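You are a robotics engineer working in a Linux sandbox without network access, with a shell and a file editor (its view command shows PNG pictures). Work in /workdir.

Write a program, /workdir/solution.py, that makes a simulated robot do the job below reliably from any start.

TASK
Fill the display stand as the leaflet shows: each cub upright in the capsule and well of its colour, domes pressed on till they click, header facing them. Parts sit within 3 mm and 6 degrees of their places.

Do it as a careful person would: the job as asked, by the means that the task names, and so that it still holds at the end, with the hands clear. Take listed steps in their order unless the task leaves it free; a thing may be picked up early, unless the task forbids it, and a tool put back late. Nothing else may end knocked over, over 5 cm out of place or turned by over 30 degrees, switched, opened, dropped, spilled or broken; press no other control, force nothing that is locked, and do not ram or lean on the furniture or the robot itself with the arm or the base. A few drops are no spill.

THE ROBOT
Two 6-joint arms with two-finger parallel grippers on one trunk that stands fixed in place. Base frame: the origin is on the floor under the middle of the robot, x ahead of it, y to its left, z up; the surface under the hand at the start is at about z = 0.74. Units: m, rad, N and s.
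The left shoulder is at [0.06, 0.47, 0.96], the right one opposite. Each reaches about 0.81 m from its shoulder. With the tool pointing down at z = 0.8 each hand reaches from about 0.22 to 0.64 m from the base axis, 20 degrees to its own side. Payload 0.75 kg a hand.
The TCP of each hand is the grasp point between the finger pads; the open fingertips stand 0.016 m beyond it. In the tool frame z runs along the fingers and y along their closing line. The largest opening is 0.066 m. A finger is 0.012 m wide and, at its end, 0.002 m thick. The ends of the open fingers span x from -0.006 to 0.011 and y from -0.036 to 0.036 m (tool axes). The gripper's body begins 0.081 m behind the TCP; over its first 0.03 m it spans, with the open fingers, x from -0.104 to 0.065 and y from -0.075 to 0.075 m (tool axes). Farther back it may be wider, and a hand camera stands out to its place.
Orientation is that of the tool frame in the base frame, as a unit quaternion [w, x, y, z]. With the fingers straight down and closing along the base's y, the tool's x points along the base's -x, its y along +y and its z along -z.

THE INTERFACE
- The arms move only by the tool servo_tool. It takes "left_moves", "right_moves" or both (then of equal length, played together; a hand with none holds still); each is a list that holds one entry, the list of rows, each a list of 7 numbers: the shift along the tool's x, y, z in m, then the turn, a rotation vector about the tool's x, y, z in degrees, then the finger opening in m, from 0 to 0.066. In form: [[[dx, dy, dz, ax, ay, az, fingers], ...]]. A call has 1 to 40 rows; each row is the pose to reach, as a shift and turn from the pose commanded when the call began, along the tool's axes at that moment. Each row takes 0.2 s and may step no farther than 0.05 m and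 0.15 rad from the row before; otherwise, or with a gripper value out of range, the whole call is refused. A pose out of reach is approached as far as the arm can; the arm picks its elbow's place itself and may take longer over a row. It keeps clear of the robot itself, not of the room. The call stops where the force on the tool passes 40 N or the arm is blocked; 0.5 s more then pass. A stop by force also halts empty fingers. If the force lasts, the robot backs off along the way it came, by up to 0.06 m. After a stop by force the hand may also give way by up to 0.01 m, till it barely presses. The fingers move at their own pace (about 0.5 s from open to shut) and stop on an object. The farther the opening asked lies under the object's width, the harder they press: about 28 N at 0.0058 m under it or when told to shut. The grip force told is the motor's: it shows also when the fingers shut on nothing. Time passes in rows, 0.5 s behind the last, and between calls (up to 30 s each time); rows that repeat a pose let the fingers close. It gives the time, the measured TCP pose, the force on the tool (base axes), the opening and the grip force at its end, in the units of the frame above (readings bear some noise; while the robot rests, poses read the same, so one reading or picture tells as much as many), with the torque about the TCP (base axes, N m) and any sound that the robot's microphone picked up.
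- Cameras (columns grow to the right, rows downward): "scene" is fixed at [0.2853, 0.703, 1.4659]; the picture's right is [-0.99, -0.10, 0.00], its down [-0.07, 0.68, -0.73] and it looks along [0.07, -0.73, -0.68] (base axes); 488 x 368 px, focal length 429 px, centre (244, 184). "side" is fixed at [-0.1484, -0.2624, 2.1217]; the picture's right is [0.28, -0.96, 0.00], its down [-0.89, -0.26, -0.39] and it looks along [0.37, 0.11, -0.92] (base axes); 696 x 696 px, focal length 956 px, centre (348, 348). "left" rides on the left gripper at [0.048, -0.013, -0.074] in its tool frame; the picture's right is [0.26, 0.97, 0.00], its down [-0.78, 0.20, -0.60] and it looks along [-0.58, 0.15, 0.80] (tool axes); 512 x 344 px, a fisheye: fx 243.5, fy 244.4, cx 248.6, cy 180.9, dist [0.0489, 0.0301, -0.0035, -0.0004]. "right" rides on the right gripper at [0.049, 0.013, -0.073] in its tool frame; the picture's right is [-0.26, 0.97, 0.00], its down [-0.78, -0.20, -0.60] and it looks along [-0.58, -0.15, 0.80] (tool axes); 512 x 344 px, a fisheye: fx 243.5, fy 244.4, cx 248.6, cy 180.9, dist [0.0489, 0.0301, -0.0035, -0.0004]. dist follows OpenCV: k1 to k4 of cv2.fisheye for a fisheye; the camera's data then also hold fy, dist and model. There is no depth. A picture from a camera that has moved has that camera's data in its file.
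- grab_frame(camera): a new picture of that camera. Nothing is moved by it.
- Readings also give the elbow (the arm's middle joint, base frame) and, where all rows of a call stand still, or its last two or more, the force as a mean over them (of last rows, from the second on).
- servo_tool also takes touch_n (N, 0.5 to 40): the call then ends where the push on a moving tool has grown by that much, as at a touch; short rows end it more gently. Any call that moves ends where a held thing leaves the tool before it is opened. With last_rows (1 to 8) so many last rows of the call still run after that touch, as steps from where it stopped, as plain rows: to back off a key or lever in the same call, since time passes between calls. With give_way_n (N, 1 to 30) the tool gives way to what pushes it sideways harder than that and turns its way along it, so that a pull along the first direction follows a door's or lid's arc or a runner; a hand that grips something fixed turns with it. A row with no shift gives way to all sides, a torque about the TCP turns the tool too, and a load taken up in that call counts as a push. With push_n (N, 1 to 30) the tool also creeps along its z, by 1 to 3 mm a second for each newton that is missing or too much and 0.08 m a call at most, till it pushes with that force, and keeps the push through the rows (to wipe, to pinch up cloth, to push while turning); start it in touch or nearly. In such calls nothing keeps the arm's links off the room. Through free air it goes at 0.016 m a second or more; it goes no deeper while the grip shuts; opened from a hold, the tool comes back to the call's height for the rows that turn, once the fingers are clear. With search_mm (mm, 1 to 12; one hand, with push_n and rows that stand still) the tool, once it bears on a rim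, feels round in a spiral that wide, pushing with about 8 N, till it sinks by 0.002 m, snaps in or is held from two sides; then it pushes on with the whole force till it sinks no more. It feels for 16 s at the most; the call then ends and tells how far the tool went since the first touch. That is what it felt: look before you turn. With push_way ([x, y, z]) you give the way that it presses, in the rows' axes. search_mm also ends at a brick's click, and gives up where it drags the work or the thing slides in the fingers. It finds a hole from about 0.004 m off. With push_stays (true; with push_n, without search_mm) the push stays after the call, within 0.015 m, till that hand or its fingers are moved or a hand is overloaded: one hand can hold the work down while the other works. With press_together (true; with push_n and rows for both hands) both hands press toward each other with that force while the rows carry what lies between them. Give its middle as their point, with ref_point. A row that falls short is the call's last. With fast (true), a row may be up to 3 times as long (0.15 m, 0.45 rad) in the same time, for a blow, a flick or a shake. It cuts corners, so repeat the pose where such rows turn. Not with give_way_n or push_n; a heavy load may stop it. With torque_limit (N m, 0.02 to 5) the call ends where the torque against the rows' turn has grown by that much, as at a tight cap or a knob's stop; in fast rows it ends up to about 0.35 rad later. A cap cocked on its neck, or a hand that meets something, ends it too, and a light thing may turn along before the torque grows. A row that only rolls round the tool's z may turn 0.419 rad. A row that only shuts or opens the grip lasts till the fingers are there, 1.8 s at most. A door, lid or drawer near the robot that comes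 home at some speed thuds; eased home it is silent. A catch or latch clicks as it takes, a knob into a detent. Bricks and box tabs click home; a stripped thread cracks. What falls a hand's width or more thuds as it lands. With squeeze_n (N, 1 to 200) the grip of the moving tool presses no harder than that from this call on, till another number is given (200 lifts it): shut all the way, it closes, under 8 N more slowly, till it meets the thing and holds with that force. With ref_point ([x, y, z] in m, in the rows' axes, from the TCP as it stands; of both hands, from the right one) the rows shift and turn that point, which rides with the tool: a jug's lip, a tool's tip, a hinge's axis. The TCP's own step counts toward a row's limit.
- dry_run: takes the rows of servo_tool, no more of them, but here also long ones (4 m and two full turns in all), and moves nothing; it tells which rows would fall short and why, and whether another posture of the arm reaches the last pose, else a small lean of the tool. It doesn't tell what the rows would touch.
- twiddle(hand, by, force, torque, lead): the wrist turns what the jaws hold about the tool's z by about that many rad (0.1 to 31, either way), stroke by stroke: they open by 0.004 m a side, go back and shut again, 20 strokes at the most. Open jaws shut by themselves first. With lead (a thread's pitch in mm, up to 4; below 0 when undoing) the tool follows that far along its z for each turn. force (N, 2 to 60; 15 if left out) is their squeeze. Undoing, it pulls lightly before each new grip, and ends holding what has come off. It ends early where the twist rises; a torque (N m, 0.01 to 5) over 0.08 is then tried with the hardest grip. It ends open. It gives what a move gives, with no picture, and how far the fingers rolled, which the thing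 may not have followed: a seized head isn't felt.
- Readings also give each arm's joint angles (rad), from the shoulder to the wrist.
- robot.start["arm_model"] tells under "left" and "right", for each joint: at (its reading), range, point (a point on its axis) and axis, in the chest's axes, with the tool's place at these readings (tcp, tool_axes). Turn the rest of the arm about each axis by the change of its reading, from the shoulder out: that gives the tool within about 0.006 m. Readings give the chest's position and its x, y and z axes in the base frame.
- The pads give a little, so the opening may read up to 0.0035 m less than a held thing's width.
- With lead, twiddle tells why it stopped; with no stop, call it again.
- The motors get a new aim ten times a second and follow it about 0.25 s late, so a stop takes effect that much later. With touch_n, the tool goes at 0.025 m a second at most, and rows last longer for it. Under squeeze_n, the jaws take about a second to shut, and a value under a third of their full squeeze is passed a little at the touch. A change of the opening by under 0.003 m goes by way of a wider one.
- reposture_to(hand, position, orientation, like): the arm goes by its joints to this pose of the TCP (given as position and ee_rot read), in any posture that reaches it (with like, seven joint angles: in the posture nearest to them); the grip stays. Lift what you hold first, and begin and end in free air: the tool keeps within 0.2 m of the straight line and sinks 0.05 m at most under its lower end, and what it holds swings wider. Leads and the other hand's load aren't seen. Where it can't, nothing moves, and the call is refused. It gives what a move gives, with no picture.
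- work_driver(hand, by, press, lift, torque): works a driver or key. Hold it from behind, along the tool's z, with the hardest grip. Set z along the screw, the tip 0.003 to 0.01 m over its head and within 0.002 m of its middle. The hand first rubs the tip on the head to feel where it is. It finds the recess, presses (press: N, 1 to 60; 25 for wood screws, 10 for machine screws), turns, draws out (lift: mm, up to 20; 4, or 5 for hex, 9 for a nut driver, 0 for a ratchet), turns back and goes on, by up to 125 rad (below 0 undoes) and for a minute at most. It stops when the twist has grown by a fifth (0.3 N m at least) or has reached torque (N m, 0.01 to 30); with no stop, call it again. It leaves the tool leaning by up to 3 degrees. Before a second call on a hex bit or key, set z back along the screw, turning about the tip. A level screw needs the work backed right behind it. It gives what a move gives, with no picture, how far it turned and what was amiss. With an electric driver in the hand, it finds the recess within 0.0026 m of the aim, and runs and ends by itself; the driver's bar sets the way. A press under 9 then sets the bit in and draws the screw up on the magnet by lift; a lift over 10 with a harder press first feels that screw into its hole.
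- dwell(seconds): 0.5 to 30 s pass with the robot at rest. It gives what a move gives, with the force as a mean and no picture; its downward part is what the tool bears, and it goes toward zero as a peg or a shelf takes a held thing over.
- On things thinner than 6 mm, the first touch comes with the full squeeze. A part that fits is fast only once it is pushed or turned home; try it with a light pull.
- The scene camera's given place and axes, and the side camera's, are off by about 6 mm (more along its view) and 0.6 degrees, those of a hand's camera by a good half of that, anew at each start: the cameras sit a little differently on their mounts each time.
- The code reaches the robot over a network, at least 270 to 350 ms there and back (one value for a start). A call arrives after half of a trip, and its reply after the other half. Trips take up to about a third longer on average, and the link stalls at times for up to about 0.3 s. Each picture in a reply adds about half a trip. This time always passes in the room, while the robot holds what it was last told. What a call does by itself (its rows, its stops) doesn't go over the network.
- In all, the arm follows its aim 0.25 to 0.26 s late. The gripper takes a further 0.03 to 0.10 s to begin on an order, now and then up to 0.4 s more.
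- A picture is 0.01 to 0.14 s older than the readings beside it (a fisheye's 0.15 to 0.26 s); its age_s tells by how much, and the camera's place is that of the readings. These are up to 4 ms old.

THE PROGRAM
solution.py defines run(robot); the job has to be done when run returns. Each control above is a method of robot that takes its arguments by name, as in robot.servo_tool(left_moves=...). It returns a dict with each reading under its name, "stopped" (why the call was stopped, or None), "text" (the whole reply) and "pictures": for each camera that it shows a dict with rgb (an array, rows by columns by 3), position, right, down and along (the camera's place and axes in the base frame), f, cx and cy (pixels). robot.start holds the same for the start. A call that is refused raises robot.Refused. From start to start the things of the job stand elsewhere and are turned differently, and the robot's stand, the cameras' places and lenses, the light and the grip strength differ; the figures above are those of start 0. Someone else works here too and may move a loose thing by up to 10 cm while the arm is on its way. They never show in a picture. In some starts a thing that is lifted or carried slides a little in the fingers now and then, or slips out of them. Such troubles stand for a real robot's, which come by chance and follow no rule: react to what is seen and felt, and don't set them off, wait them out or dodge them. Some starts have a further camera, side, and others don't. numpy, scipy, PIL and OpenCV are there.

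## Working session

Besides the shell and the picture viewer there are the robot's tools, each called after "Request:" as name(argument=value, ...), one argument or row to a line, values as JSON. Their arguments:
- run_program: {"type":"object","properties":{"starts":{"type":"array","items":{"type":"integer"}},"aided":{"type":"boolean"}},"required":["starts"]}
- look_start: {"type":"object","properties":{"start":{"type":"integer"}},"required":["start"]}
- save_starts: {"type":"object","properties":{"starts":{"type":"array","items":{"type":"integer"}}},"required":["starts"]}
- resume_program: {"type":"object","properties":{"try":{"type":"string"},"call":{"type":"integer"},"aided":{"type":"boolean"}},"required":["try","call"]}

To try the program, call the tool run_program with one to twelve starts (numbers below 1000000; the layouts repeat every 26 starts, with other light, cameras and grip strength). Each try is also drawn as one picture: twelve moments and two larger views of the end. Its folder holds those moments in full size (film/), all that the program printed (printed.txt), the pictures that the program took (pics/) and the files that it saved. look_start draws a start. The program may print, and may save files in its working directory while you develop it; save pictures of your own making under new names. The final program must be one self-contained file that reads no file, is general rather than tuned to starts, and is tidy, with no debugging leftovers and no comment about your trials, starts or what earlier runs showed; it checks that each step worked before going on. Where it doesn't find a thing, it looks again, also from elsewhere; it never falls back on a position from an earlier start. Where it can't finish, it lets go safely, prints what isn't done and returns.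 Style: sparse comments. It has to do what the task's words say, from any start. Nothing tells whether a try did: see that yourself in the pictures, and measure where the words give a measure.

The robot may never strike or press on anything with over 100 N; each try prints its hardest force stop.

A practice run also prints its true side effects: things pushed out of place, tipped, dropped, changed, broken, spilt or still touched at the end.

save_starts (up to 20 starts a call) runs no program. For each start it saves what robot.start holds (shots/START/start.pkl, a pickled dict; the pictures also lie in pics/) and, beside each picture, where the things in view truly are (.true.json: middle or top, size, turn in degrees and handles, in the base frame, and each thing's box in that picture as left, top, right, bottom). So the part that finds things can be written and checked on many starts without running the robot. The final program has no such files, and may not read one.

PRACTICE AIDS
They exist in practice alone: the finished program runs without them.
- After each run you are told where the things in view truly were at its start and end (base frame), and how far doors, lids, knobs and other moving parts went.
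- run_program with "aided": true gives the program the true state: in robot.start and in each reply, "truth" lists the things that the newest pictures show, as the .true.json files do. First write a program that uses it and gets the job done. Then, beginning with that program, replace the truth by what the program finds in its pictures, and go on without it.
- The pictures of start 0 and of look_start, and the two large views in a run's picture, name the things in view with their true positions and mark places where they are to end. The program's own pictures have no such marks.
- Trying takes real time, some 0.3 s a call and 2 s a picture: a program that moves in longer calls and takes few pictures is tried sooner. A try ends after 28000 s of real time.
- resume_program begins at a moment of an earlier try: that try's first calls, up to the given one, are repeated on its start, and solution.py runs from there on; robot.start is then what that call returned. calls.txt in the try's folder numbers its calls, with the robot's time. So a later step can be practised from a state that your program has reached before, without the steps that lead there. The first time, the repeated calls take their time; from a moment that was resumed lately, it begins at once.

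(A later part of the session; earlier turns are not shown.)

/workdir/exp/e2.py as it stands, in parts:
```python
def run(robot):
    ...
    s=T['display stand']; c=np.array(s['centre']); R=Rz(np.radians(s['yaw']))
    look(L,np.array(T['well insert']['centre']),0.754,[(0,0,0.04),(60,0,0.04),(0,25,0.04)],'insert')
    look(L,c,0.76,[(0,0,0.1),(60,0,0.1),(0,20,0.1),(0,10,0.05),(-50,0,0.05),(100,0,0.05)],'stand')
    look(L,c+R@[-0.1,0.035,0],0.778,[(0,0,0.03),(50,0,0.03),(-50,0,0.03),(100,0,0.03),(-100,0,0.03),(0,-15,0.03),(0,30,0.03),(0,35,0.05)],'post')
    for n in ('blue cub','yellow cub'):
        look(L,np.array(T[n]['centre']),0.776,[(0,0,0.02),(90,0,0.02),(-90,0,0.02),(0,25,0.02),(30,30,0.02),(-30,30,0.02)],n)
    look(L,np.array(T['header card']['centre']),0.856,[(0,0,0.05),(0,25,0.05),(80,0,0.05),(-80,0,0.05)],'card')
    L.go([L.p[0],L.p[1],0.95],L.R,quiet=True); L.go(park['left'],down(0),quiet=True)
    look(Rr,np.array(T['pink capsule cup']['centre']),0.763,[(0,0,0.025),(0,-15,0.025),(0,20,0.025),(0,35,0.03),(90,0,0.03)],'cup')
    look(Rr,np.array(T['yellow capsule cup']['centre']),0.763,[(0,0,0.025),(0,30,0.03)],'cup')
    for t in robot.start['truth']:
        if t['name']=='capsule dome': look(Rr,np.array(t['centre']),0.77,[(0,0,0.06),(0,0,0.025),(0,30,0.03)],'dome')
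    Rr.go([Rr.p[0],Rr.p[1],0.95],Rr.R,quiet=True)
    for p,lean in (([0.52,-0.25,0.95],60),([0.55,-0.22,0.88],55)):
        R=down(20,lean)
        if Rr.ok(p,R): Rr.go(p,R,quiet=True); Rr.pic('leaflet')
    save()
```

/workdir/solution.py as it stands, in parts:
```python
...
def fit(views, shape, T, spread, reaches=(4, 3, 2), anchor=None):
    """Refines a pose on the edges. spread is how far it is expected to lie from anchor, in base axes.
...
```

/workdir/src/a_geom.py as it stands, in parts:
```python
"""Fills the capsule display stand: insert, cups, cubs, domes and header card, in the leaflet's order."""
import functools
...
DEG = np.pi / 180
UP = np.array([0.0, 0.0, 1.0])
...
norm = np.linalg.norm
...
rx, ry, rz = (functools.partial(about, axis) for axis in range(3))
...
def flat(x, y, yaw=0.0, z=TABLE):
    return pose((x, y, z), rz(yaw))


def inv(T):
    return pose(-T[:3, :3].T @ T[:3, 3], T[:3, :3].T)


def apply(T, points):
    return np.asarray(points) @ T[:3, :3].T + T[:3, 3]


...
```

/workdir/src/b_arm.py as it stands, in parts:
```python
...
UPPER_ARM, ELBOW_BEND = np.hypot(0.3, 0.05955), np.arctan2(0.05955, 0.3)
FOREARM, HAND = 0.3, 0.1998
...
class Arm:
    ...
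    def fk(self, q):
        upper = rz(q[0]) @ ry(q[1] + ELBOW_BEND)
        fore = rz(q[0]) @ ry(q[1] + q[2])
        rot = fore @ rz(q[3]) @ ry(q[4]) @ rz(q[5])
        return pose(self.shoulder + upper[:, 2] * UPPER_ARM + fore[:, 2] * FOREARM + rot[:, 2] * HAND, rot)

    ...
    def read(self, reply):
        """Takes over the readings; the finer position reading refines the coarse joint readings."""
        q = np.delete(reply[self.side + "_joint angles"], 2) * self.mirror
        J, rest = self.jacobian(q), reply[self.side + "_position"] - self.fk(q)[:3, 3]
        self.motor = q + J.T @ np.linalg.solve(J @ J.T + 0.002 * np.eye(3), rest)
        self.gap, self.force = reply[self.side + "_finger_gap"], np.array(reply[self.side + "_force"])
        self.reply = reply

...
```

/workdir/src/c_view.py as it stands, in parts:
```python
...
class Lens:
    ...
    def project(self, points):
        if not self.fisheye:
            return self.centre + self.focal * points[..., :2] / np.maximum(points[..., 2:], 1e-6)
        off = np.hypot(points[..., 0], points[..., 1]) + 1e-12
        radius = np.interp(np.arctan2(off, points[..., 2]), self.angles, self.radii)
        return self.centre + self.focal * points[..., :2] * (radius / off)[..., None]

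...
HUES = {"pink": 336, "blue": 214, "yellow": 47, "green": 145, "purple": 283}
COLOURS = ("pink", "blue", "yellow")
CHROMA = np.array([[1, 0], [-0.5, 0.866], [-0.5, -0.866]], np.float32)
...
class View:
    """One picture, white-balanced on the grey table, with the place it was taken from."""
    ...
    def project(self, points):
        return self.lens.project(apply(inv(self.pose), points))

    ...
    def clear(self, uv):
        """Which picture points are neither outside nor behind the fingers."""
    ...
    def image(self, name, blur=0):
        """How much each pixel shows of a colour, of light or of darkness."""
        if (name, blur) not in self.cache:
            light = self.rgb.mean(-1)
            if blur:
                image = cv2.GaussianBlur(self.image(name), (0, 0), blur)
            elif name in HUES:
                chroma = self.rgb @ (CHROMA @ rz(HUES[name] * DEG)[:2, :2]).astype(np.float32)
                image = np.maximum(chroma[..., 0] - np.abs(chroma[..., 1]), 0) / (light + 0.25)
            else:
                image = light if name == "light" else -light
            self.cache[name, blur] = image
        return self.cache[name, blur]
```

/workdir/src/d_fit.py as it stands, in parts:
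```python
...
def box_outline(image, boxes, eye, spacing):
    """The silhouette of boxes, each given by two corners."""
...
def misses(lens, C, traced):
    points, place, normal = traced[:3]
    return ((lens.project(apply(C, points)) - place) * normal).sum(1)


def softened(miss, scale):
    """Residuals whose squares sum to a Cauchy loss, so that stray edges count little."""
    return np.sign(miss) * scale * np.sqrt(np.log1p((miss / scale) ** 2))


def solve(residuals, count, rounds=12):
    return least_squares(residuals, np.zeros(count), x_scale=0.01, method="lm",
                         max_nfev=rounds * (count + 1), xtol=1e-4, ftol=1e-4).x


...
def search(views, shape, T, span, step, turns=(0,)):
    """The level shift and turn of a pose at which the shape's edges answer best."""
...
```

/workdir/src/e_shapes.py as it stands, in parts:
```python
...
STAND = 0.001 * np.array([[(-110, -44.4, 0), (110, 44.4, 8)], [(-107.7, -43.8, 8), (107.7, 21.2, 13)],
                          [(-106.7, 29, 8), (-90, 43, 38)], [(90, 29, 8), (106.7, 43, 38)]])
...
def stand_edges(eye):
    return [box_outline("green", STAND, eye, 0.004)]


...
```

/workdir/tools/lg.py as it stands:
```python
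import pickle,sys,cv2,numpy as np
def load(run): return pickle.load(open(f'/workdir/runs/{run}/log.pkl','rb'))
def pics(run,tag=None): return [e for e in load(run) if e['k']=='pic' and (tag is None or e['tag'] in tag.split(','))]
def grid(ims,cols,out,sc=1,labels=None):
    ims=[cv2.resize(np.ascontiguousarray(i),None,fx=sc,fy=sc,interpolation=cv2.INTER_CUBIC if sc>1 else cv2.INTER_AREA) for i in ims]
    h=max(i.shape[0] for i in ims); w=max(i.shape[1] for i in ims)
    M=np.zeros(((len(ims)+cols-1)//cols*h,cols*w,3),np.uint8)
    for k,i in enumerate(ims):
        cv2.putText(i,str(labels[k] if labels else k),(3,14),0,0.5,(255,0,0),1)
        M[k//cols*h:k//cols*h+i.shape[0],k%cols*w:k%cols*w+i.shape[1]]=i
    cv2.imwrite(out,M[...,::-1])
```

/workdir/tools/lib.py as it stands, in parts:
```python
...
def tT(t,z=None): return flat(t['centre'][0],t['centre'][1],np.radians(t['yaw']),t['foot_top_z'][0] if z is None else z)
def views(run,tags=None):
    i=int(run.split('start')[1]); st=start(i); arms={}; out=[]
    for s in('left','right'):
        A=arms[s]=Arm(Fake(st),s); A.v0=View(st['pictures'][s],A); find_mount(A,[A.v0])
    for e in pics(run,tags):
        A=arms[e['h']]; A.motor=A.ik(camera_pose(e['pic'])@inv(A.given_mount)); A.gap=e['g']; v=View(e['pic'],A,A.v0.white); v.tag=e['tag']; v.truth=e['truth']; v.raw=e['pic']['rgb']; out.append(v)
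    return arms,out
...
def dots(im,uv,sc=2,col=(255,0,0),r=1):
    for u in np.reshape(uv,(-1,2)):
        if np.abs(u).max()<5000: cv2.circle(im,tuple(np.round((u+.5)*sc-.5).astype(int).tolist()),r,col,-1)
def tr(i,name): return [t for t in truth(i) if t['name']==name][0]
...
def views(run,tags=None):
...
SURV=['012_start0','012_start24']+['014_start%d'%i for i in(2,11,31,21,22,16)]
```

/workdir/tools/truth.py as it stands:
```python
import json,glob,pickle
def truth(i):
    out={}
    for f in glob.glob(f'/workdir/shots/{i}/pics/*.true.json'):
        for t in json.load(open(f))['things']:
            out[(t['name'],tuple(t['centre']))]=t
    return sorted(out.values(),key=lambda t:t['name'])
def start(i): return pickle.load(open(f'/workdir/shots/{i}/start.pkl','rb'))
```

View /workdir/v/a.png

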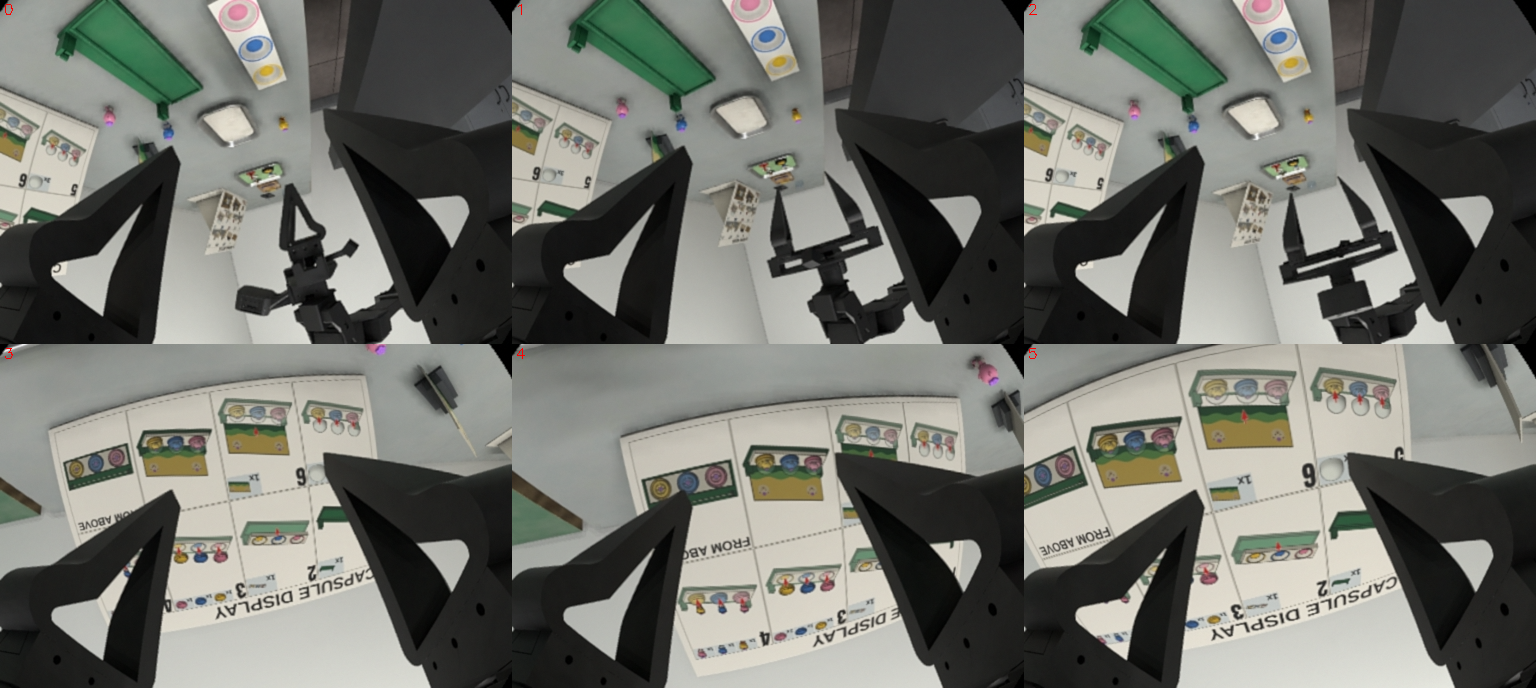

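```bash
cd /workdir; export OMP_NUM_THREADS=1; cat > v/t1.py <<'EOF'
exec(open('/workdir/tools/lib.py').read())
import time
def sight(v,shape,T0):
    T=search([v],shape,T0,0.036,0.003,np.radians([-4,0,4])); T,q,t=fit([v],shape,T,[.05,.05,.02,.1,.1,.2],(7,5,3,2))
    return T,q,t[0]
def bundle(A,S,T0s):
    names=sorted({s[2] for s in S})
    def f(x,sc):
        A.offset=x[:6]
        Ts={n:T0s[n]@flat(*x[6+3*k:9+3*k],0) for k,n in enumerate(names)}
        return np.concatenate([softened(misses(v.lens,inv(v.pose)@Ts[n],t),sc)/np.sqrt(len(t[0])/10) for v,t,n in S]+[x[:6]/.04,x[6:]/np.tile([.0005,.0005,.008],len(names))])
    x=np.zeros(6+3*len(names))
    for sc in(30,1): x=x+solve(lambda d:f(x+d,sc),len(x),30)
    f(x,1); Ts={n:T0s[n]@flat(*x[6+3*k:9+3*k],0) for k,n in enumerate(names)}
    return np.degrees(x[:6]),np.round([np.median(abs(misses(v.lens,inv(v.pose)@Ts[n],t))) for v,t,n in S],1)
old=View.image
def lin(self,name,blur=0):
    if name in HUES and not blur:
        if (name,'l') not in self.cache:
            chroma = self.rgb @ (CHROMA @ rz(HUES[name] * DEG)[:2, :2]).astype(np.float32)
            self.cache[name,'l']=np.maximum(chroma[..., 0] - np.abs(chroma[..., 1]), 0)*1.5
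        return self.cache[name,'l']
    return old(self,name,blur)
for run in SURV[:6]:
    i=int(run.split('start')[1]); arms,V=views(run,'survey')
    T0s={'i':tT(tr(i,'well insert')),'s':tT(tr(i,'display stand'))}
    for A in arms.values():
        for n,shape,mode in(('i',insert_edges,old),('s',stand_edges,old),('s',stand_edges,lin)):
            View.image=mode; A.offset=np.zeros(6); S=[]
            for v in V:
                if v.arm is not A or v.clear(v.project(apply(T0s[n],np.array([[-.07,0,0],[0,0,0],[.07,0,0]])))).sum()<2: continue
                T,q,t=sight(v,shape,T0s[n])
                if q>0.55 and len(t[0])>80: S.append((v,t,n))
            if S: print(run,A.side,n,mode.__name__,*bundle(A,S,T0s))
EOF
time python v/t1.py
```

```text
012_start0 left i image [ 0.91  -0.217  0.303 -0.198  1.382  0.726] [0.3 0.3 0.3]
012_start0 left s image [ 0.747 -1.397  2.06  -0.11   0.219  0.731] [0.7 0.4 0.5 0.6 0.4]
012_start0 left s lin [ 0.777 -0.996  1.753 -0.115  0.313  0.764] [0.7 0.2 0.4 0.6 0.3]
012_start0 right i image [-1.462 -0.762  0.209  3.163  1.121  0.797] [0.4 0.3 0.3 0.5]
012_start0 right s image [-1.309 -1.684  1.375  3.054  0.447  0.364] [0.8 0.3 0.4 0.4 1.2 0.6]
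012_start0 right s lin [-1.383 -1.173  0.917  3.14   0.598  0.396] [0.6 0.2 0.5 0.4 1.1 0.5]
012_start24 left i image [-1.01  -0.095  0.09   0.403  0.253  1.553] [0.3]
012_start24 left s image [ 0.15  -1.133  1.041 -0.833 -0.017  3.522] [0.4 0.4 0.4 0.8 0.4]
012_start24 left s lin [-0.04  -0.877  0.915 -0.654 -0.047  3.288] [0.3 0.3 0.3 0.9 0.5]
012_start24 right i image [-0.635 -0.141  0.005  0.326  0.951 -0.618] [0.3 0.3 0.4 0.1]
012_start24 right s image [-0.384 -0.957  1.092  0.194  0.247 -0.595] [0.3 0.2 0.6 0.6 0.4]
012_start24 right s lin [-0.239 -0.725  0.952  0.069  0.233 -0.407] [0.1 0.1 0.6 0.7 0.4]
014_start2 left i image [ 0.866 -0.201  0.468 -1.055 -0.19  -1.334] [0.3 0.4]
014_start2 left s image [ 1.056 -1.609  2.139 -1.245 -1.069 -1.181] [0.4 0.4 0.4 0.5 1.3 0.6]
014_start2 left s lin [ 1.076 -1.261  1.878 -1.219 -0.999 -1.142] [0.2 0.3 0.4 0.5 1.2 0.7]
014_start2 right i image [-0.664 -0.091 -0.24   2.623 -0.019 -3.593] [0.2 0.2 0.3 0.3 0.3]
014_start2 right s image [-0.982 -2.026  2.056  2.968 -1.15  -4.383] [1.  0.4 1.1 0.8 1.6 0.7]
014_start2 right s lin [-0.845 -1.49   1.703  2.744 -1.159 -4.306] [0.9 0.4 1.2 1.1 1.9 0.8]
014_start11 left i image [-0.747 -0.391  0.384 -0.118 -0.815  1.64 ] [0.1 0.1]
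014_start11 left s image [-0.478 -1.739  1.668 -0.224 -1.015  2.209] [1.  0.3 0.9 0.5 0.3]
014_start11 left s lin [-0.588 -1.273  1.342 -0.106 -0.911  1.947] [0.9 0.3 1.  0.4 0.4]
014_start11 right i image [-0.017 -0.34   0.381 -2.536  1.534  2.107] [0.3 0.5 0.3]
014_start11 right s image [ 0.096 -0.562  0.581 -2.445  1.477  2.231] [0.9 0.3 0.3 0.5 0.4]
014_start11 right s lin [ 0.086 -0.269  0.411 -2.443  1.474  2.109] [1.  0.4 0.2 0.6 0.2]
014_start31 left i image [ 1.502 -0.039 -0.246 -2.851  1.813 -1.828] [0.3 0.4 0.2 0.2]
014_start31 left s image [ 1.429 -1.773  1.961 -3.016  0.483 -1.358] [0.6 0.3 0.3 0.5 0.4 0.4]
014_start31 left s lin [ 1.445 -1.55   1.986 -2.999  0.361 -1.311] [0.6 0.3 0.3 0.5 0.6 0.5]
014_start31 right i image [-1.443 -0.563  0.308  2.274  1.244 -0.944] [0.3 0.2 0.2 0.2 0.2]
014_start31 right s image [-1.302 -1.353  1.441  2.306  0.515 -0.785] [1.3 0.8 0.2 0.2 0.4 0.6 0.5]
014_start31 right s lin [-1.25  -0.86   1.043  2.284  0.626 -0.731] [1.3 0.8 0.1 0.2 0.3 0.5 0.3]
014_start21 left i image [ 0.242 -0.58  -0.011 -1.973 -1.124 -0.556] [0.3 0.4 0.2]
014_start21 left s image [ 0.006 -1.445  1.235 -1.806 -1.567 -1.541] [0.6 1.6 0.3]
014_start21 left s lin [ 0.759 -1.014  0.779 -2.31  -1.321 -0.592] [0.4 1.3 0.4]
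014_start21 right i image [-1.01  -0.18   0.212  0.509  1.41   2.166] [0.3 0.3 0.5 0.3 0.7 0.4]
014_start21 right s image [-0.392 -1.264  1.828  0.051  0.267  2.747] [0.4 0.7 0.4 0.6 0.8]
014_start21 right s lin [-0.41  -0.948  1.64   0.028  0.259  2.66 ] [0.2 0.8 0.4 0.6 0.9]
real	0m39.133s
user	0m37.358s
sys	0m2.982s
```

```bash
cd /workdir; export OMP_NUM_THREADS=1; cat > v/t2.py <<'EOF'
exec(open('/workdir/v/t1.py').read().split('for run in SURV')[0])
View.image=lin
D=[]
for run in SURV:
    i=int(run.split('start')[1]); arms,V=views(run,'survey')
    T0s={'i':tT(tr(i,'well insert')),'s':tT(tr(i,'display stand'))}
    S=[]
    for v in V:
        for n,shape in(('i',insert_edges),('s',stand_edges)):
            if v.clear(v.project(apply(T0s[n],np.array([[-.07,0,0],[0,0,0],[.07,0,0]])))).sum()<2: continue
            T,q,t=sight(v,shape,T0s[n])
            if q>0.55 and len(t[0])>80: S.append((V.index(v),t,n))
    D.append((run,T0s,S))
pickle.dump(D,open('v/sight.pkl','wb'))
EOF
python v/t2.py
cat > v/t3.py <<'EOF'
exec(open('/workdir/tools/lib.py').read())
def feat(A,q):
    e=np.sin(q[1]+ELBOW_BEND)*UPPER_ARM; w=np.sin(q[1]+q[2])*FOREARM; T=A.fk(q); h=(T[:3,2]@rz(q[0])[:,0])*0.1
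    ax4=(rz(q[0])@ry(q[1]+q[2]))[:,2]; ax5=(rz(q[0])@ry(q[1]+q[2])@rz(q[3]))[:,1]; m=np.cross(T[:3,2],-UP)
    return np.array([0,(1.4*e+w+0.7*h)-0.5,w+.7*h-0.27,m@ax4,m@ax5,0])
for run,T0s,S in pickle.load(open('v/sight.pkl','rb')):
    arms,V=views(run,'survey'); F=[feat(v.arm,v.motor) for v in V]
    for mode in(0,1):
        def res(x):
            Ts={n:T0s[n]@flat(*x[12+3*k:15+3*k],0) for k,n in enumerate('is')}
            out=[]
            for k,t,n in S:
                v=V[k]; o=x[:6] if v.arm.sign>0 else x[6:12]
                out.append(misses(v.lens,inv(v.arm.fk(v.motor+o+mode*F[k]*np.r_[0,x[18:22],0])@v.arm.mount)@Ts[n],t))
            return out
        def f(x,sc): return np.concatenate([softened(m,sc)/np.sqrt(len(m)/10) for m in res(x)]+[x[:12]/.04,x[12:18]/np.tile([.001,.001,.01],2),x[18:]/0.2])
        x=np.zeros(22)
        for sc in(30,1): x=x+solve(lambda d:f(x+d,sc),len(x),30)
        print(run,np.degrees(x[:12]).round(1),np.degrees(x[18:]).round(1),' '.join('%d%s%.1f'%(k,n,np.median(abs(m))) for (k,t,n),m in zip(S,res(x))))
EOF
time python v/t3.py
```

```text
012_start0 [ 0.8 -0.9  1.4 -0.2  0.7  0.7 -1.4 -0.9  0.4  3.1  0.9  0.5] [0. 0. 0. 0.] 3i0.4 3s0.5 4s0.2 5i0.3 5s0.4 6i0.4 7s0.6 8s0.4 12s0.7 13s0.2 14i0.4 14s0.4 15i0.3 15s0.4 16i0.4 16s0.8 17i0.4 17s0.6
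012_start0 [ 1.  -0.7  1.2 -0.3  0.8  1.  -1.5 -0.9  0.5  3.2  1.   0.3] [-0.2 -1.9  0.4 -0.1] 3i0.4 3s0.5 4s0.2 5i0.3 5s0.5 6i0.4 7s0.7 8s0.3 12s0.7 13s0.2 14i0.5 14s0.4 15i0.3 15s0.4 16i0.3 16s0.8 17i0.3 17s0.6
012_start24 [ 0.3 -0.8  0.8 -0.8 -0.   3.8 -0.5 -0.4  0.3  0.3  0.7 -0.6] [0. 0. 0. 0.] 3s0.4 5s0.4 6i0.3 6s0.3 7s0.7 8i0.2 8s0.5 12i0.3 12s0.2 14i0.2 14s0.2 15i0.3 15s0.8 16i0.2 16s0.6 17s0.4
012_start24 [ 0.3 -0.8  0.9 -0.8 -0.1  3.9 -0.6 -0.4  0.4  0.4  0.7 -0.7] [ 1.1 -0.7  0.3  0.8] 3s0.4 5s0.4 6i0.3 6s0.3 7s0.6 8i0.3 8s0.5 12i0.3 12s0.2 14i0.2 14s0.2 15i0.3 15s0.8 16i0.2 16s0.5 17s0.4
014_start2 [ 0.9 -0.7  1.  -1.  -0.5 -1.4 -0.7 -0.2 -0.1  2.6 -0.1 -3.7] [0. 0. 0. 0.] 2s0.2 3i0.4 3s0.3 4s0.6 5i0.4 5s0.5 6i0.5 7i0.6 7s1.4 8s0.9 9i0.3 12s0.9 13s0.9 14i0.3 14s1.2 15i0.4 15s0.9 16i0.3 16s2.4 17i0.3 17s1.1
014_start2 [ 0.8 -1.   1.7 -0.9 -0.9 -1.4 -0.7 -0.5  0.5  2.6 -0.4 -3.8] [ 0.8 -3.2 -0.2  0.2] 2s0.2 3i0.4 3s0.3 4s0.6 5i0.4 5s0.5 6i0.4 7i0.5 7s1.3 8s0.8 9i0.3 12s0.9 13s0.9 14i0.2 14s1.3 15i0.4 15s0.9 16i0.3 16s2.3 17i0.3 17s1.0
014_start11 [-0.5 -0.3  0.1 -0.3 -0.4  2.3  0.  -0.1  0.1 -2.5  1.8  2.3] [0. 0. 0. 0.] 3s1.3 5i0.3 5s0.5 6i0.3 6s0.9 7i0.3 7s0.8 8s0.7 12s0.9 14i0.3 14s0.4 15i0.5 15s0.3 16i0.3 16s0.4 17s0.3
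014_start11 [-0.4 -0.2  0.1 -0.4 -0.4  2.4 -0.  -0.   0.1 -2.5  1.8  2.3] [ 0.2 -2.8  0.4  0.4] 3s1.1 5i0.3 5s0.5 6i0.3 6s0.8 7i0.3 7s0.8 8s0.7 12s1.1 14i0.3 14s0.4 15i0.5 15s0.3 16i0.3 16s0.5 17s0.3
014_start31 [ 1.5 -0.8  0.9 -2.9  1.  -1.4 -1.3 -0.8  0.7  2.3  1.  -0.9] [0. 0. 0. 0.] 3s0.6 4s0.4 5i0.3 5s0.4 6i0.5 6s0.5 7i0.4 7s0.7 8i0.3 8s0.6 11s1.8 12i0.3 12s0.6 13s0.2 14i0.2 14s0.2 15i0.3 15s0.3 16i0.3 16s0.4 17i0.3 17s0.3
014_start31 [ 1.6 -0.7  0.9 -3.   1.1 -1.2 -1.3 -0.7  0.8  2.2  1.  -0.9] [-0.4 -4.7  0.  -0.2] 3s0.6 4s0.2 5i0.3 5s0.4 6i0.4 6s0.6 7i0.3 7s0.5 8i0.2 8s0.7 11s1.3 12i0.3 12s0.7 13s0.2 14i0.2 14s0.2 15i0.3 15s0.3 16i0.3 16s0.3 17i0.3 17s0.3
014_start21 [-0.1 -0.9  0.5 -1.7 -1.6 -0.9 -1.  -0.2  0.3  0.5  1.4  2.3] [0. 0. 0. 0.] 3i0.4 3s0.5 5i0.4 6i0.3 7i0.5 7s1.5 8s2.6 9i0.4 12i0.3 12s0.2 14i0.5 14s0.3 15i0.3 15s0.6 16i0.6 16s0.9 17i0.3 17s1.4
014_start21 [ 0.1 -0.8  0.5 -1.9 -1.7 -0.7 -1.  -0.3  0.4  0.4  1.3  2.2] [ 0.8 -0.1  0.   0.8] 3i0.5 3s0.5 5i0.5 6i0.3 7i0.5 7s1.5 8s2.8 9i0.3 12i0.3 12s0.2 14i0.4 14s0.3 15i0.3 15s0.4 16i0.3 16s0.8 17i0.2 17s1.3
014_start22 [ 0.5 -0.4  0.2 -0.8  0.2  3.3 -1.  -0.4  0.5  2.8 -0.1 -2. ] [0. 0. 0. 0.] 2s1.0 3i0.4 3s0.7 4s0.3 5i0.3 5s0.8 6i0.2 6s0.8 7i0.2 7s1.0 8i0.3 8s0.6 11s1.6 12i0.3 12s1.2 13s0.3 14i0.6 14s1.5 15i0.2 15s0.9 16i0.2 16s0.5 17i0.3 17s0.8
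014_start22 [ 0.4 -0.6  0.5 -0.8 -0.   3.4 -1.  -0.6  0.8  2.8 -0.3 -2. ] [ 0.2 -2.4 -0.1 -0. ] 2s1.0 3i0.4 3s0.7 4s0.3 5i0.3 5s0.7 6i0.3 6s0.8 7i0.2 7s0.9 8i0.3 8s0.6 11s1.5 12i0.4 12s1.1 13s0.3 14i0.5 14s1.6 15i0.2 15s0.8 16i0.2 16s0.4 17i0.4 17s0.8
014_start16 [ 1.1 -0.4  0.6  0.3  1.8 -2.3 -1.8 -0.6  0.5  3.   1.8 -3.1] [0. 0. 0. 0.] 3s1.0 5i0.3 5s0.7 6i0.4 6s0.5 7i0.3 7s0.9 8s0.6 12s1.0 14i0.2 14s0.4 15i0.4 15s0.2 16i0.4 16s0.7 17s0.2
014_start16 [ 1.1 -0.5  1.   0.3  1.6 -2.3 -1.7 -0.7  0.8  3.   1.6 -3.1] [-0.  -4.7 -0.9  0.2] 3s0.5 5i0.3 5s0.7 6i0.3 6s0.5 7i0.3 7s0.8 8s0.6 12s0.7 14i0.3 14s0.3 15i0.4 15s0.2 16i0.3 16s0.7 17s0.2
real	0m16.129s
user	0m15.754s
sys	0m0.464s
```

```bash
cd /workdir; export OMP_NUM_THREADS=1; cat > v/t4.py <<'EOF'
exec(open('/workdir/tools/lib.py').read())
D={r:(T,S) for r,T,S in pickle.load(open('v/sight.pkl','rb'))}
ims=[]
for run,k,off in(('014_start2',16,[-0.7,-0.2,-0.1,2.6,-0.1,-3.7]),('014_start21',8,[-0.1,-0.9,0.5,-1.7,-1.6,-0.9]),('014_start22',11,[-1,-.4,.5,2.8,-.1,-2]),('014_start2',14,[-0.7,-0.2,-0.1,2.6,-0.1,-3.7])):
    arms,V=views(run,'survey'); v=V[k]; v.arm.offset=np.radians(off); T=D[run][0]['s']
    T=search([v],stand_edges,T,0.01,0.002); T,q,t=fit([v],stand_edges,T,[.005,.005,.0003,.003,.003,.05],(4,3))
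    sc=6; im=cv2.resize(np.clip(v.rgb*200,0,255).astype(np.uint8),None,fx=sc,fy=sc,interpolation=cv2.INTER_CUBIC); e=stand_edges(inv(inv(v.pose)@T)[:3,3])[0]; uv=v.project(apply(T,e.points)); dots(im,uv,sc,r=2); dots(im,t[0][1],sc,(0,0,255),2)
    lo=np.maximum((uv.min(0)-8)*sc,0).astype(int); hi=((uv.max(0)+8)*sc).astype(int); ims.append(im[lo[1]:hi[1],lo[0]:hi[0]][:700,:950])
grid(ims,2,'v/a.png')
EOF
python v/t4.py
```

```text
(no output)
```

View /workdir/v/a.png

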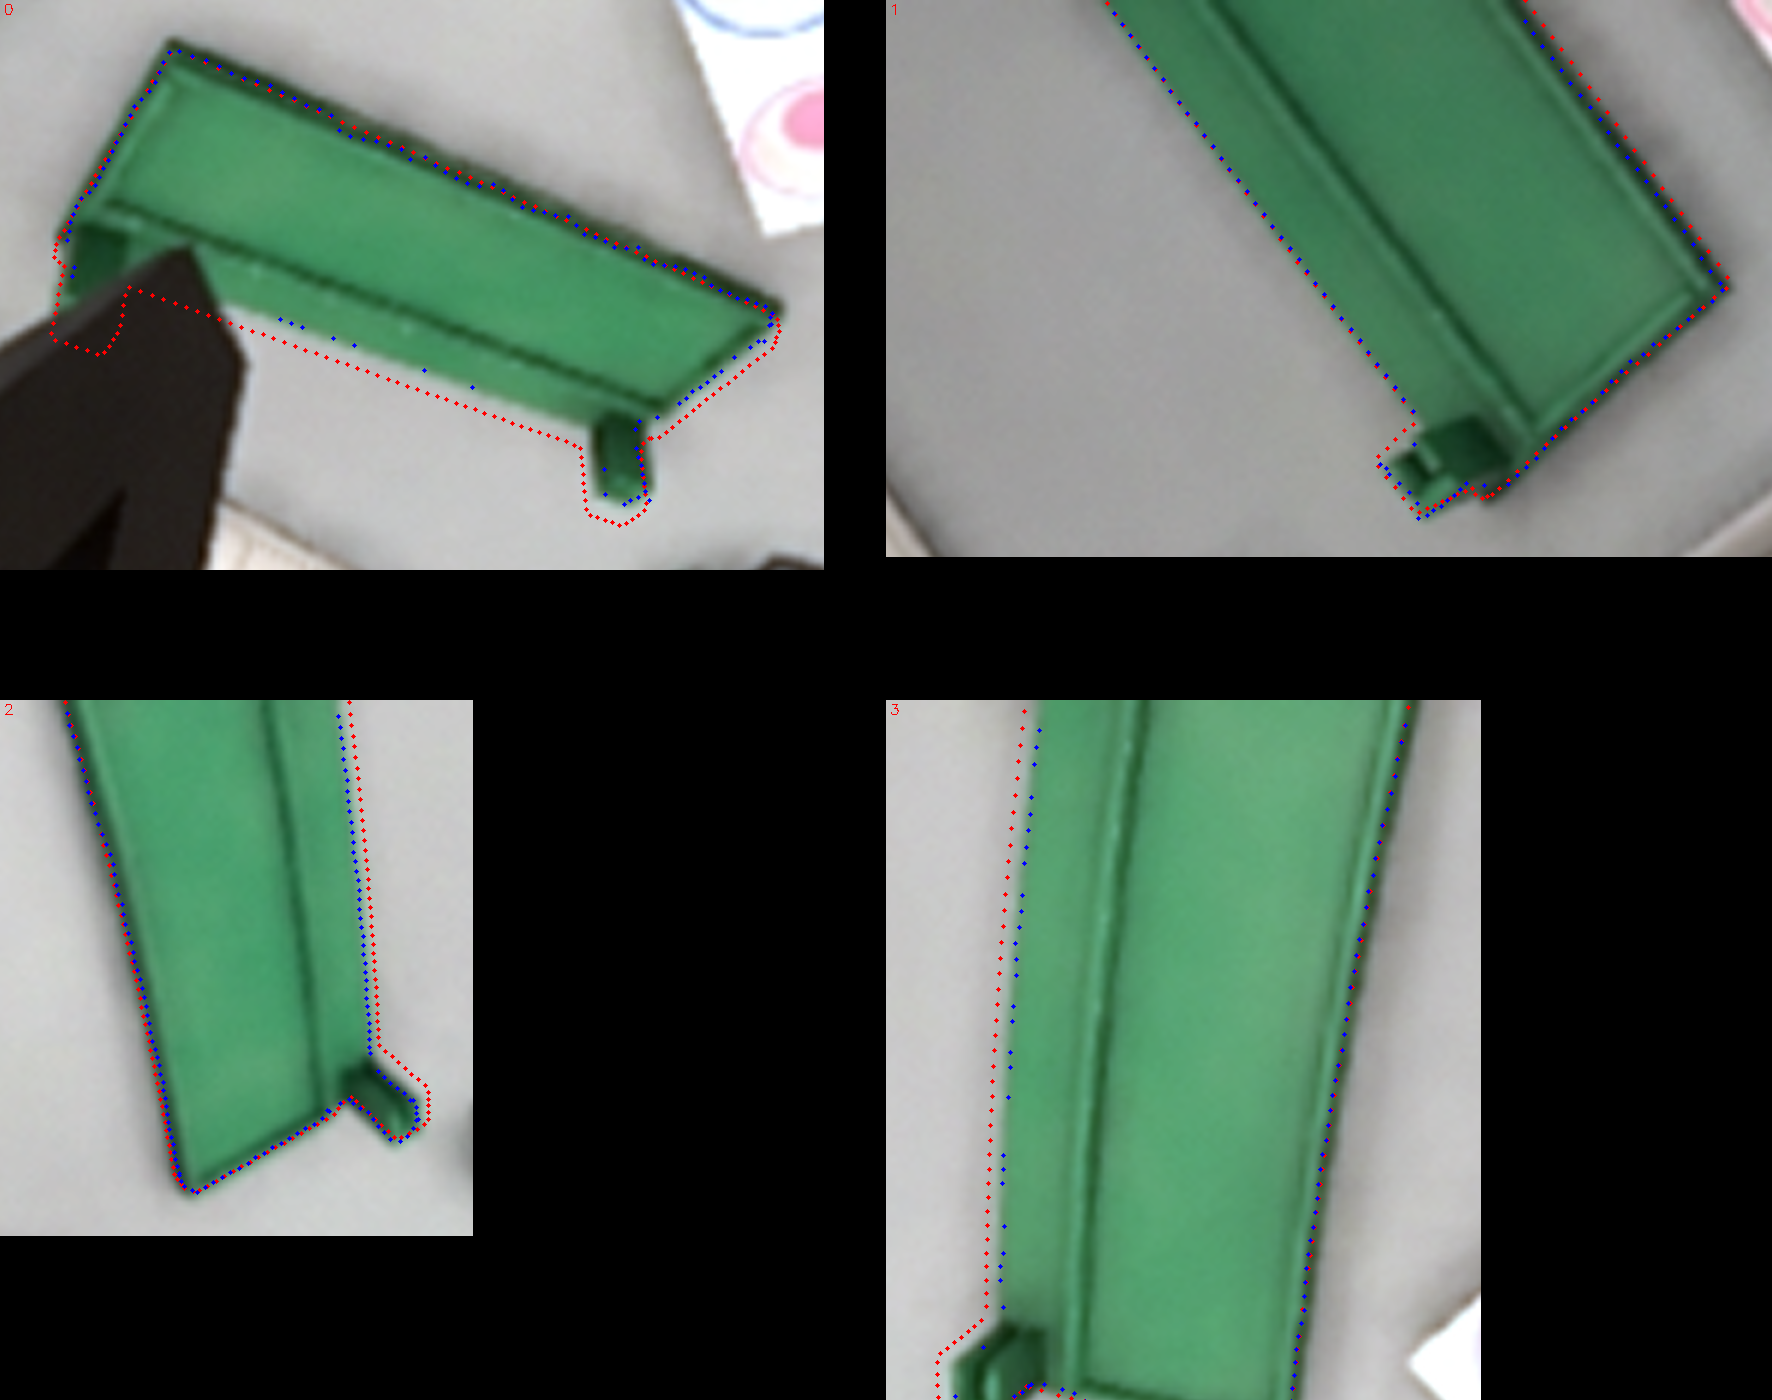

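```bash
cd /workdir; export OMP_NUM_THREADS=1; python - <<'EOF'
import re
s=open('src/c_view.py').read()
s=s.replace('''                image = light if name == "light" else -light
''','''                image = {"light": light, "dark": -light, "no red": -self.rgb[..., 0]}[name]
''')
open('src/c_view.py','w').write(s)
s=open('src/e_shapes.py').read()
s=s.replace('box_outline("green", STAND','box_outline("no red", STAND')
open('src/e_shapes.py','w').write(s)
EOF
sed -i 's/^View.image=lin//' v/t2.py; python v/t2.py; python v/t3.py
```

```text
012_start0 [ 0.6 -0.7  1.1 -0.1  0.8  0.6 -1.4 -1.   0.6  3.1  0.8  0.3] [0. 0. 0. 0.] 3i0.4 3s0.2 4s0.2 5i0.3 5s0.3 6i0.7 7s0.1 8s0.5 12s0.2 13s0.5 14i0.3 14s0.6 15i0.4 15s0.3 16i0.3 16s0.4 17i0.7 17s0.4
012_start0 [ 0.8 -0.6  0.9 -0.2  0.9  0.8 -1.4 -1.1  0.7  3.2  0.8  0.2] [-0.3  0.2  0.2 -0.4] 3i0.4 3s0.2 4s0.2 5i0.3 5s0.3 6i0.5 7s0.2 8s0.4 12s0.2 13s0.4 14i0.4 14s0.7 15i0.3 15s0.2 16i0.3 16s0.3 17i0.6 17s0.4
012_start24 [ 0.3 -0.5  0.2 -0.9  0.5  3.8 -0.5 -0.3  0.2  0.3  0.8 -0.7] [0. 0. 0. 0.] 3s0.2 5s0.5 6i0.4 6s0.2 7s0.3 8s0.3 12i0.3 12s0.2 14i0.2 14s0.5 15i0.3 15s0.3 16i0.2 16s0.2 17s0.2
012_start24 [ 0.3 -0.5  0.3 -0.8  0.4  3.8 -0.5 -0.3  0.3  0.2  0.7 -0.7] [ 0.  -1.  -0.3 -0. ] 3s0.2 5s0.6 6i0.4 6s0.2 7s0.3 8s0.2 12i0.3 12s0.2 14i0.2 14s0.5 15i0.3 15s0.3 16i0.2 16s0.2 17s0.2
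014_start2 [ 0.8 -0.8  1.  -0.9 -0.5 -1.3 -0.8 -0.5  0.3  2.7 -0.4 -3.7] [0. 0. 0. 0.] 2s0.6 3s0.2 4s0.2 5i0.4 5s0.4 6i0.4 7s0.4 8s0.4 9i0.3 12s0.2 13s0.2 14i0.3 14s0.1 15i0.3 15s0.4 16i0.3 16s0.5 17i0.3 17s0.3
014_start2 [ 0.7 -0.9  1.4 -0.9 -0.7 -1.3 -0.8 -0.7  0.7  2.7 -0.6 -3.8] [ 0.4 -3.5 -0.1  0.2] 2s0.6 3s0.2 4s0.3 5i0.4 5s0.3 6i0.4 7s0.3 8s0.4 9i0.3 12s0.2 13s0.2 14i0.3 14s0.1 15i0.4 15s0.4 16i0.3 16s0.4 17i0.3 17s0.3
014_start11 [-0.4 -0.6  0.5 -0.4 -0.8  2.5  0.1 -0.4  0.4 -2.5  1.6  2.2] [0. 0. 0. 0.] 3s0.5 5s0.2 6i0.2 6s0.2 7i0.2 7s0.4 8s0.2 12s0.5 14i0.3 14s0.6 15i0.5 15s0.1 16i0.3 16s0.5 17s0.7
014_start11 [-0.5 -0.5  0.4 -0.3 -0.7  2.4  0.2 -0.3  0.4 -2.6  1.6  2.3] [-0.8 -2.1 -0.7 -0.4] 3s0.5 5s0.3 6i0.1 6s0.2 7i0.1 7s0.5 8s0.2 12s0.4 14i0.3 14s0.6 15i0.4 15s0.1 16i0.2 16s0.4 17s0.6
014_start31 [ 1.5 -0.9  0.9 -3.   1.  -1.3 -1.3 -1.   0.8  2.3  0.9 -1. ] [0. 0. 0. 0.] 3s0.4 4s0.6 5i0.4 5s0.3 6i0.5 6s0.3 7i0.3 7s0.3 8i0.4 8s0.6 11s0.3 12i0.3 12s0.3 13s0.3 14i0.2 14s0.6 15i0.3 15s0.2 16i0.3 16s0.2 17i0.3 17s0.4
014_start31 [ 1.5 -0.9  1.1 -3.   1.  -1.1 -1.2 -1.   1.   2.1  0.9 -0.8] [-0.3 -4.3 -0.3 -0.3] 3s0.5 4s0.3 5i0.3 5s0.3 6i0.5 6s0.4 7i0.3 7s0.3 8i0.3 8s0.4 11s0.3 12i0.3 12s0.4 13s0.4 14i0.2 14s0.6 15i0.2 15s0.3 16i0.3 16s0.2 17i0.3 17s0.4
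014_start21 [ 0.1 -0.7  0.2 -2.  -1.2 -1.1 -0.9 -0.2  0.3  0.4  1.4  2.4] [0. 0. 0. 0.] 3s0.3 5i0.3 6i0.5 7i0.2 7s0.6 8s0.5 9i0.4 12i0.2 12s0.3 14i0.6 14s1.0 15i0.3 15s0.3 16i0.5 16s0.9 17i0.4 17s0.2
014_start21 [ 0.4 -0.6  0.1 -2.3 -1.2 -0.7 -0.9 -0.1  0.1  0.4  1.4  2.2] [ 0.7  1.5 -0.8  0.7] 3s0.4 5i0.3 6i0.5 7i0.2 7s0.6 8s0.6 9i0.3 12i0.2 12s0.3 14i0.3 14s0.9 15i0.3 15s0.5 16i0.3 16s0.6 17i0.3 17s0.3
014_start22 [ 0.4 -0.6  0.3 -0.8  0.1  3.3 -1.  -0.6  0.6  2.8 -0.1 -2. ] [0. 0. 0. 0.] 2s0.4 3i0.4 3s0.3 4s0.4 5i0.3 5s1.0 6i0.3 6s0.4 7i0.2 7s0.4 8i0.3 8s0.3 11s0.6 12i0.2 12s0.4 13s0.2 14i0.8 14s1.5 15i0.3 15s0.4 16i0.2 16s0.3 17i0.3 17s0.3
014_start22 [ 0.4 -0.8  0.8 -0.7 -0.2  3.4 -0.9 -0.7  1.   2.7 -0.2 -1.9] [ 0.3 -6.9 -0.2  0.3] 2s0.4 3i0.4 3s0.2 4s0.3 5i0.3 5s0.9 6i0.3 6s0.4 7i0.2 7s0.4 8i0.3 8s0.3 11s0.6 12i0.3 12s0.4 13s0.3 14i0.6 14s1.5 15i0.3 15s0.4 16i0.2 16s0.3 17i0.3 17s0.3
014_start16 [ 1.2 -0.6  0.8  0.1  1.6 -2.  -1.7 -0.9  0.7  3.   1.6 -3.2] [0. 0. 0. 0.] 3s0.4 5i0.4 5s0.3 6i0.5 6s0.5 7i0.4 7s0.3 8s0.3 12s0.3 14i0.2 14s0.3 15i0.5 15s0.2 16i0.2 16s0.3 17s0.5
014_start16 [ 1.  -0.4  0.9  0.4  1.6 -2.1 -1.6 -0.8  0.9  2.8  1.6 -3.1] [-0.9 -6.5 -1.3 -0.2] 3s0.2 5i0.3 5s0.3 6i0.4 6s0.4 7i0.3 7s0.3 8s0.3 12s0.3 14i0.2 14s0.3 15i0.5 15s0.2 16i0.2 16s0.3 17s0.5
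```

```bash
cd /workdir; export OMP_NUM_THREADS=1; python - <<'EOF'
exec(open('/workdir/tools/lib.py').read())
# distances of things to tray rims and to each other
for i in range(26):
    Tt=truth(i); names=[t['name'] for t in Tt]
    out=[]
    for t in Tt:
        if any(k in t['name'] for k in('cup','dome')) or t['name'].endswith('cub'):
            for y in Tt:
                if 'tray' in y['name']:
                    p=apply(inv(tT(y)),t['centre'])[:2]; d=np.abs(p)-np.array(y['size'][:2])/2
                    s=d.max() if d.max()<0 else norm(np.maximum(d,0))
                    if abs(s)<0.05: out.append('%s:%d'%(t['name'].split()[-1],s*1000))
    small=[t for t in Tt if any(k in t['name'] for k in('cup','dome')) or t['name'].endswith('cub')]
    dm=min(norm(np.subtract(a['centre'],b['centre'])[:2]) for a in small for b in small if a is not b)
    print(i,len(Tt),'min pair %d'%(dm*1000),out,[ (t['name'],t['tilt']) for t in Tt if t['tilt']>3], set(names)-{'capsule dome','capsule tray','cub tray','display stand','header card','leaflet','well insert'}-{c+k for c in COLOURS for k in(' cub',' capsule cup')})
EOF
```

```text
0 14 min pair 103 ['cup:39', 'dome:41', 'cup:49', 'cup:29', 'cub:41'] [('yellow cub', 83)] set()
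1 16 min pair 63 ['cup:48', 'cub:41'] [] {'card holder'}
2 15 min pair 89 ['cub:-37', 'dome:36', 'cub:47', 'cup:38', 'cub:42'] [] set()
3 15 min pair 86 ['dome:38', 'dome:28', 'cup:13', 'cup:27'] [] {'card holder'}
4 16 min pair 102 ['dome:-40', 'dome:24', 'cup:44', 'cub:46'] [] {'card holder'}
5 16 min pair 72 ['cub:-20', 'dome:27', 'dome:37', 'cup:36', 'cup:-33', 'cub:-26'] [] {'card holder'}
6 15 min pair 71 ['cup:-45', 'cub:34', 'dome:43', 'cup:26'] [] {'card holder'}
7 15 min pair 74 ['cup:35', 'cub:-26', 'cup:-30'] [] {'card holder'}
8 15 min pair 104 ['dome:30', 'cub:-36'] [] {'card holder'}
9 15 min pair 66 ['dome:36', 'cup:35'] [] {'card holder'}
10 16 min pair 107 ['dome:24', 'dome:40', 'cup:36', 'cub:40', 'cup:45'] [] {'card holder'}
11 16 min pair 59 ['cup:-47', 'dome:37', 'cup:-32', 'cub:34'] [] {'card holder'}
12 15 min pair 83 ['cub:-34', 'dome:-42', 'cup:-29', 'cup:45'] [] {'card holder'}
13 15 min pair 80 ['dome:44', 'dome:32', 'cup:20', 'cub:22'] [] {'card holder'}
14 16 min pair 113 ['dome:40', 'dome:-49', 'cup:-31'] [] {'card holder'}
15 16 min pair 78 ['dome:-44', 'dome:31', 'cup:-47', 'cup:44'] [] {'card holder'}
16 16 min pair 85 ['cup:35', 'dome:34', 'dome:-48', 'dome:32', 'cub:-37', 'cub:10'] [] {'card holder'}
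17 16 min pair 69 ['cub:36', 'dome:35', 'cup:23', 'cub:49'] [] {'card holder'}
18 16 min pair 92 ['cup:39', 'dome:37', 'dome:38', 'cup:-42', 'cub:48', 'cub:-22'] [] {'card holder'}
19 15 min pair 104 ['dome:23', 'dome:35', 'cup:-42'] [] {'card holder'}
20 16 min pair 88 ['cup:36', 'dome:-39', 'cup:25'] [] {'card holder'}
21 15 min pair 83 ['cup:25', 'dome:42', 'dome:-37', 'cub:32', 'cup:41'] [] {'card holder'}
22 14 min pair 92 ['cub:-30', 'dome:-38'] [] set()
23 16 min pair 119 ['cup:-36', 'dome:-38'] [] {'card holder'}
24 15 min pair 91 ['cup:45', 'cub:14', 'cup:26', 'cup:28'] [] {'card holder'}
25 16 min pair 93 ['cup:-35', 'cub:46', 'dome:25', 'cup:34'] [] {'card holder'}
```

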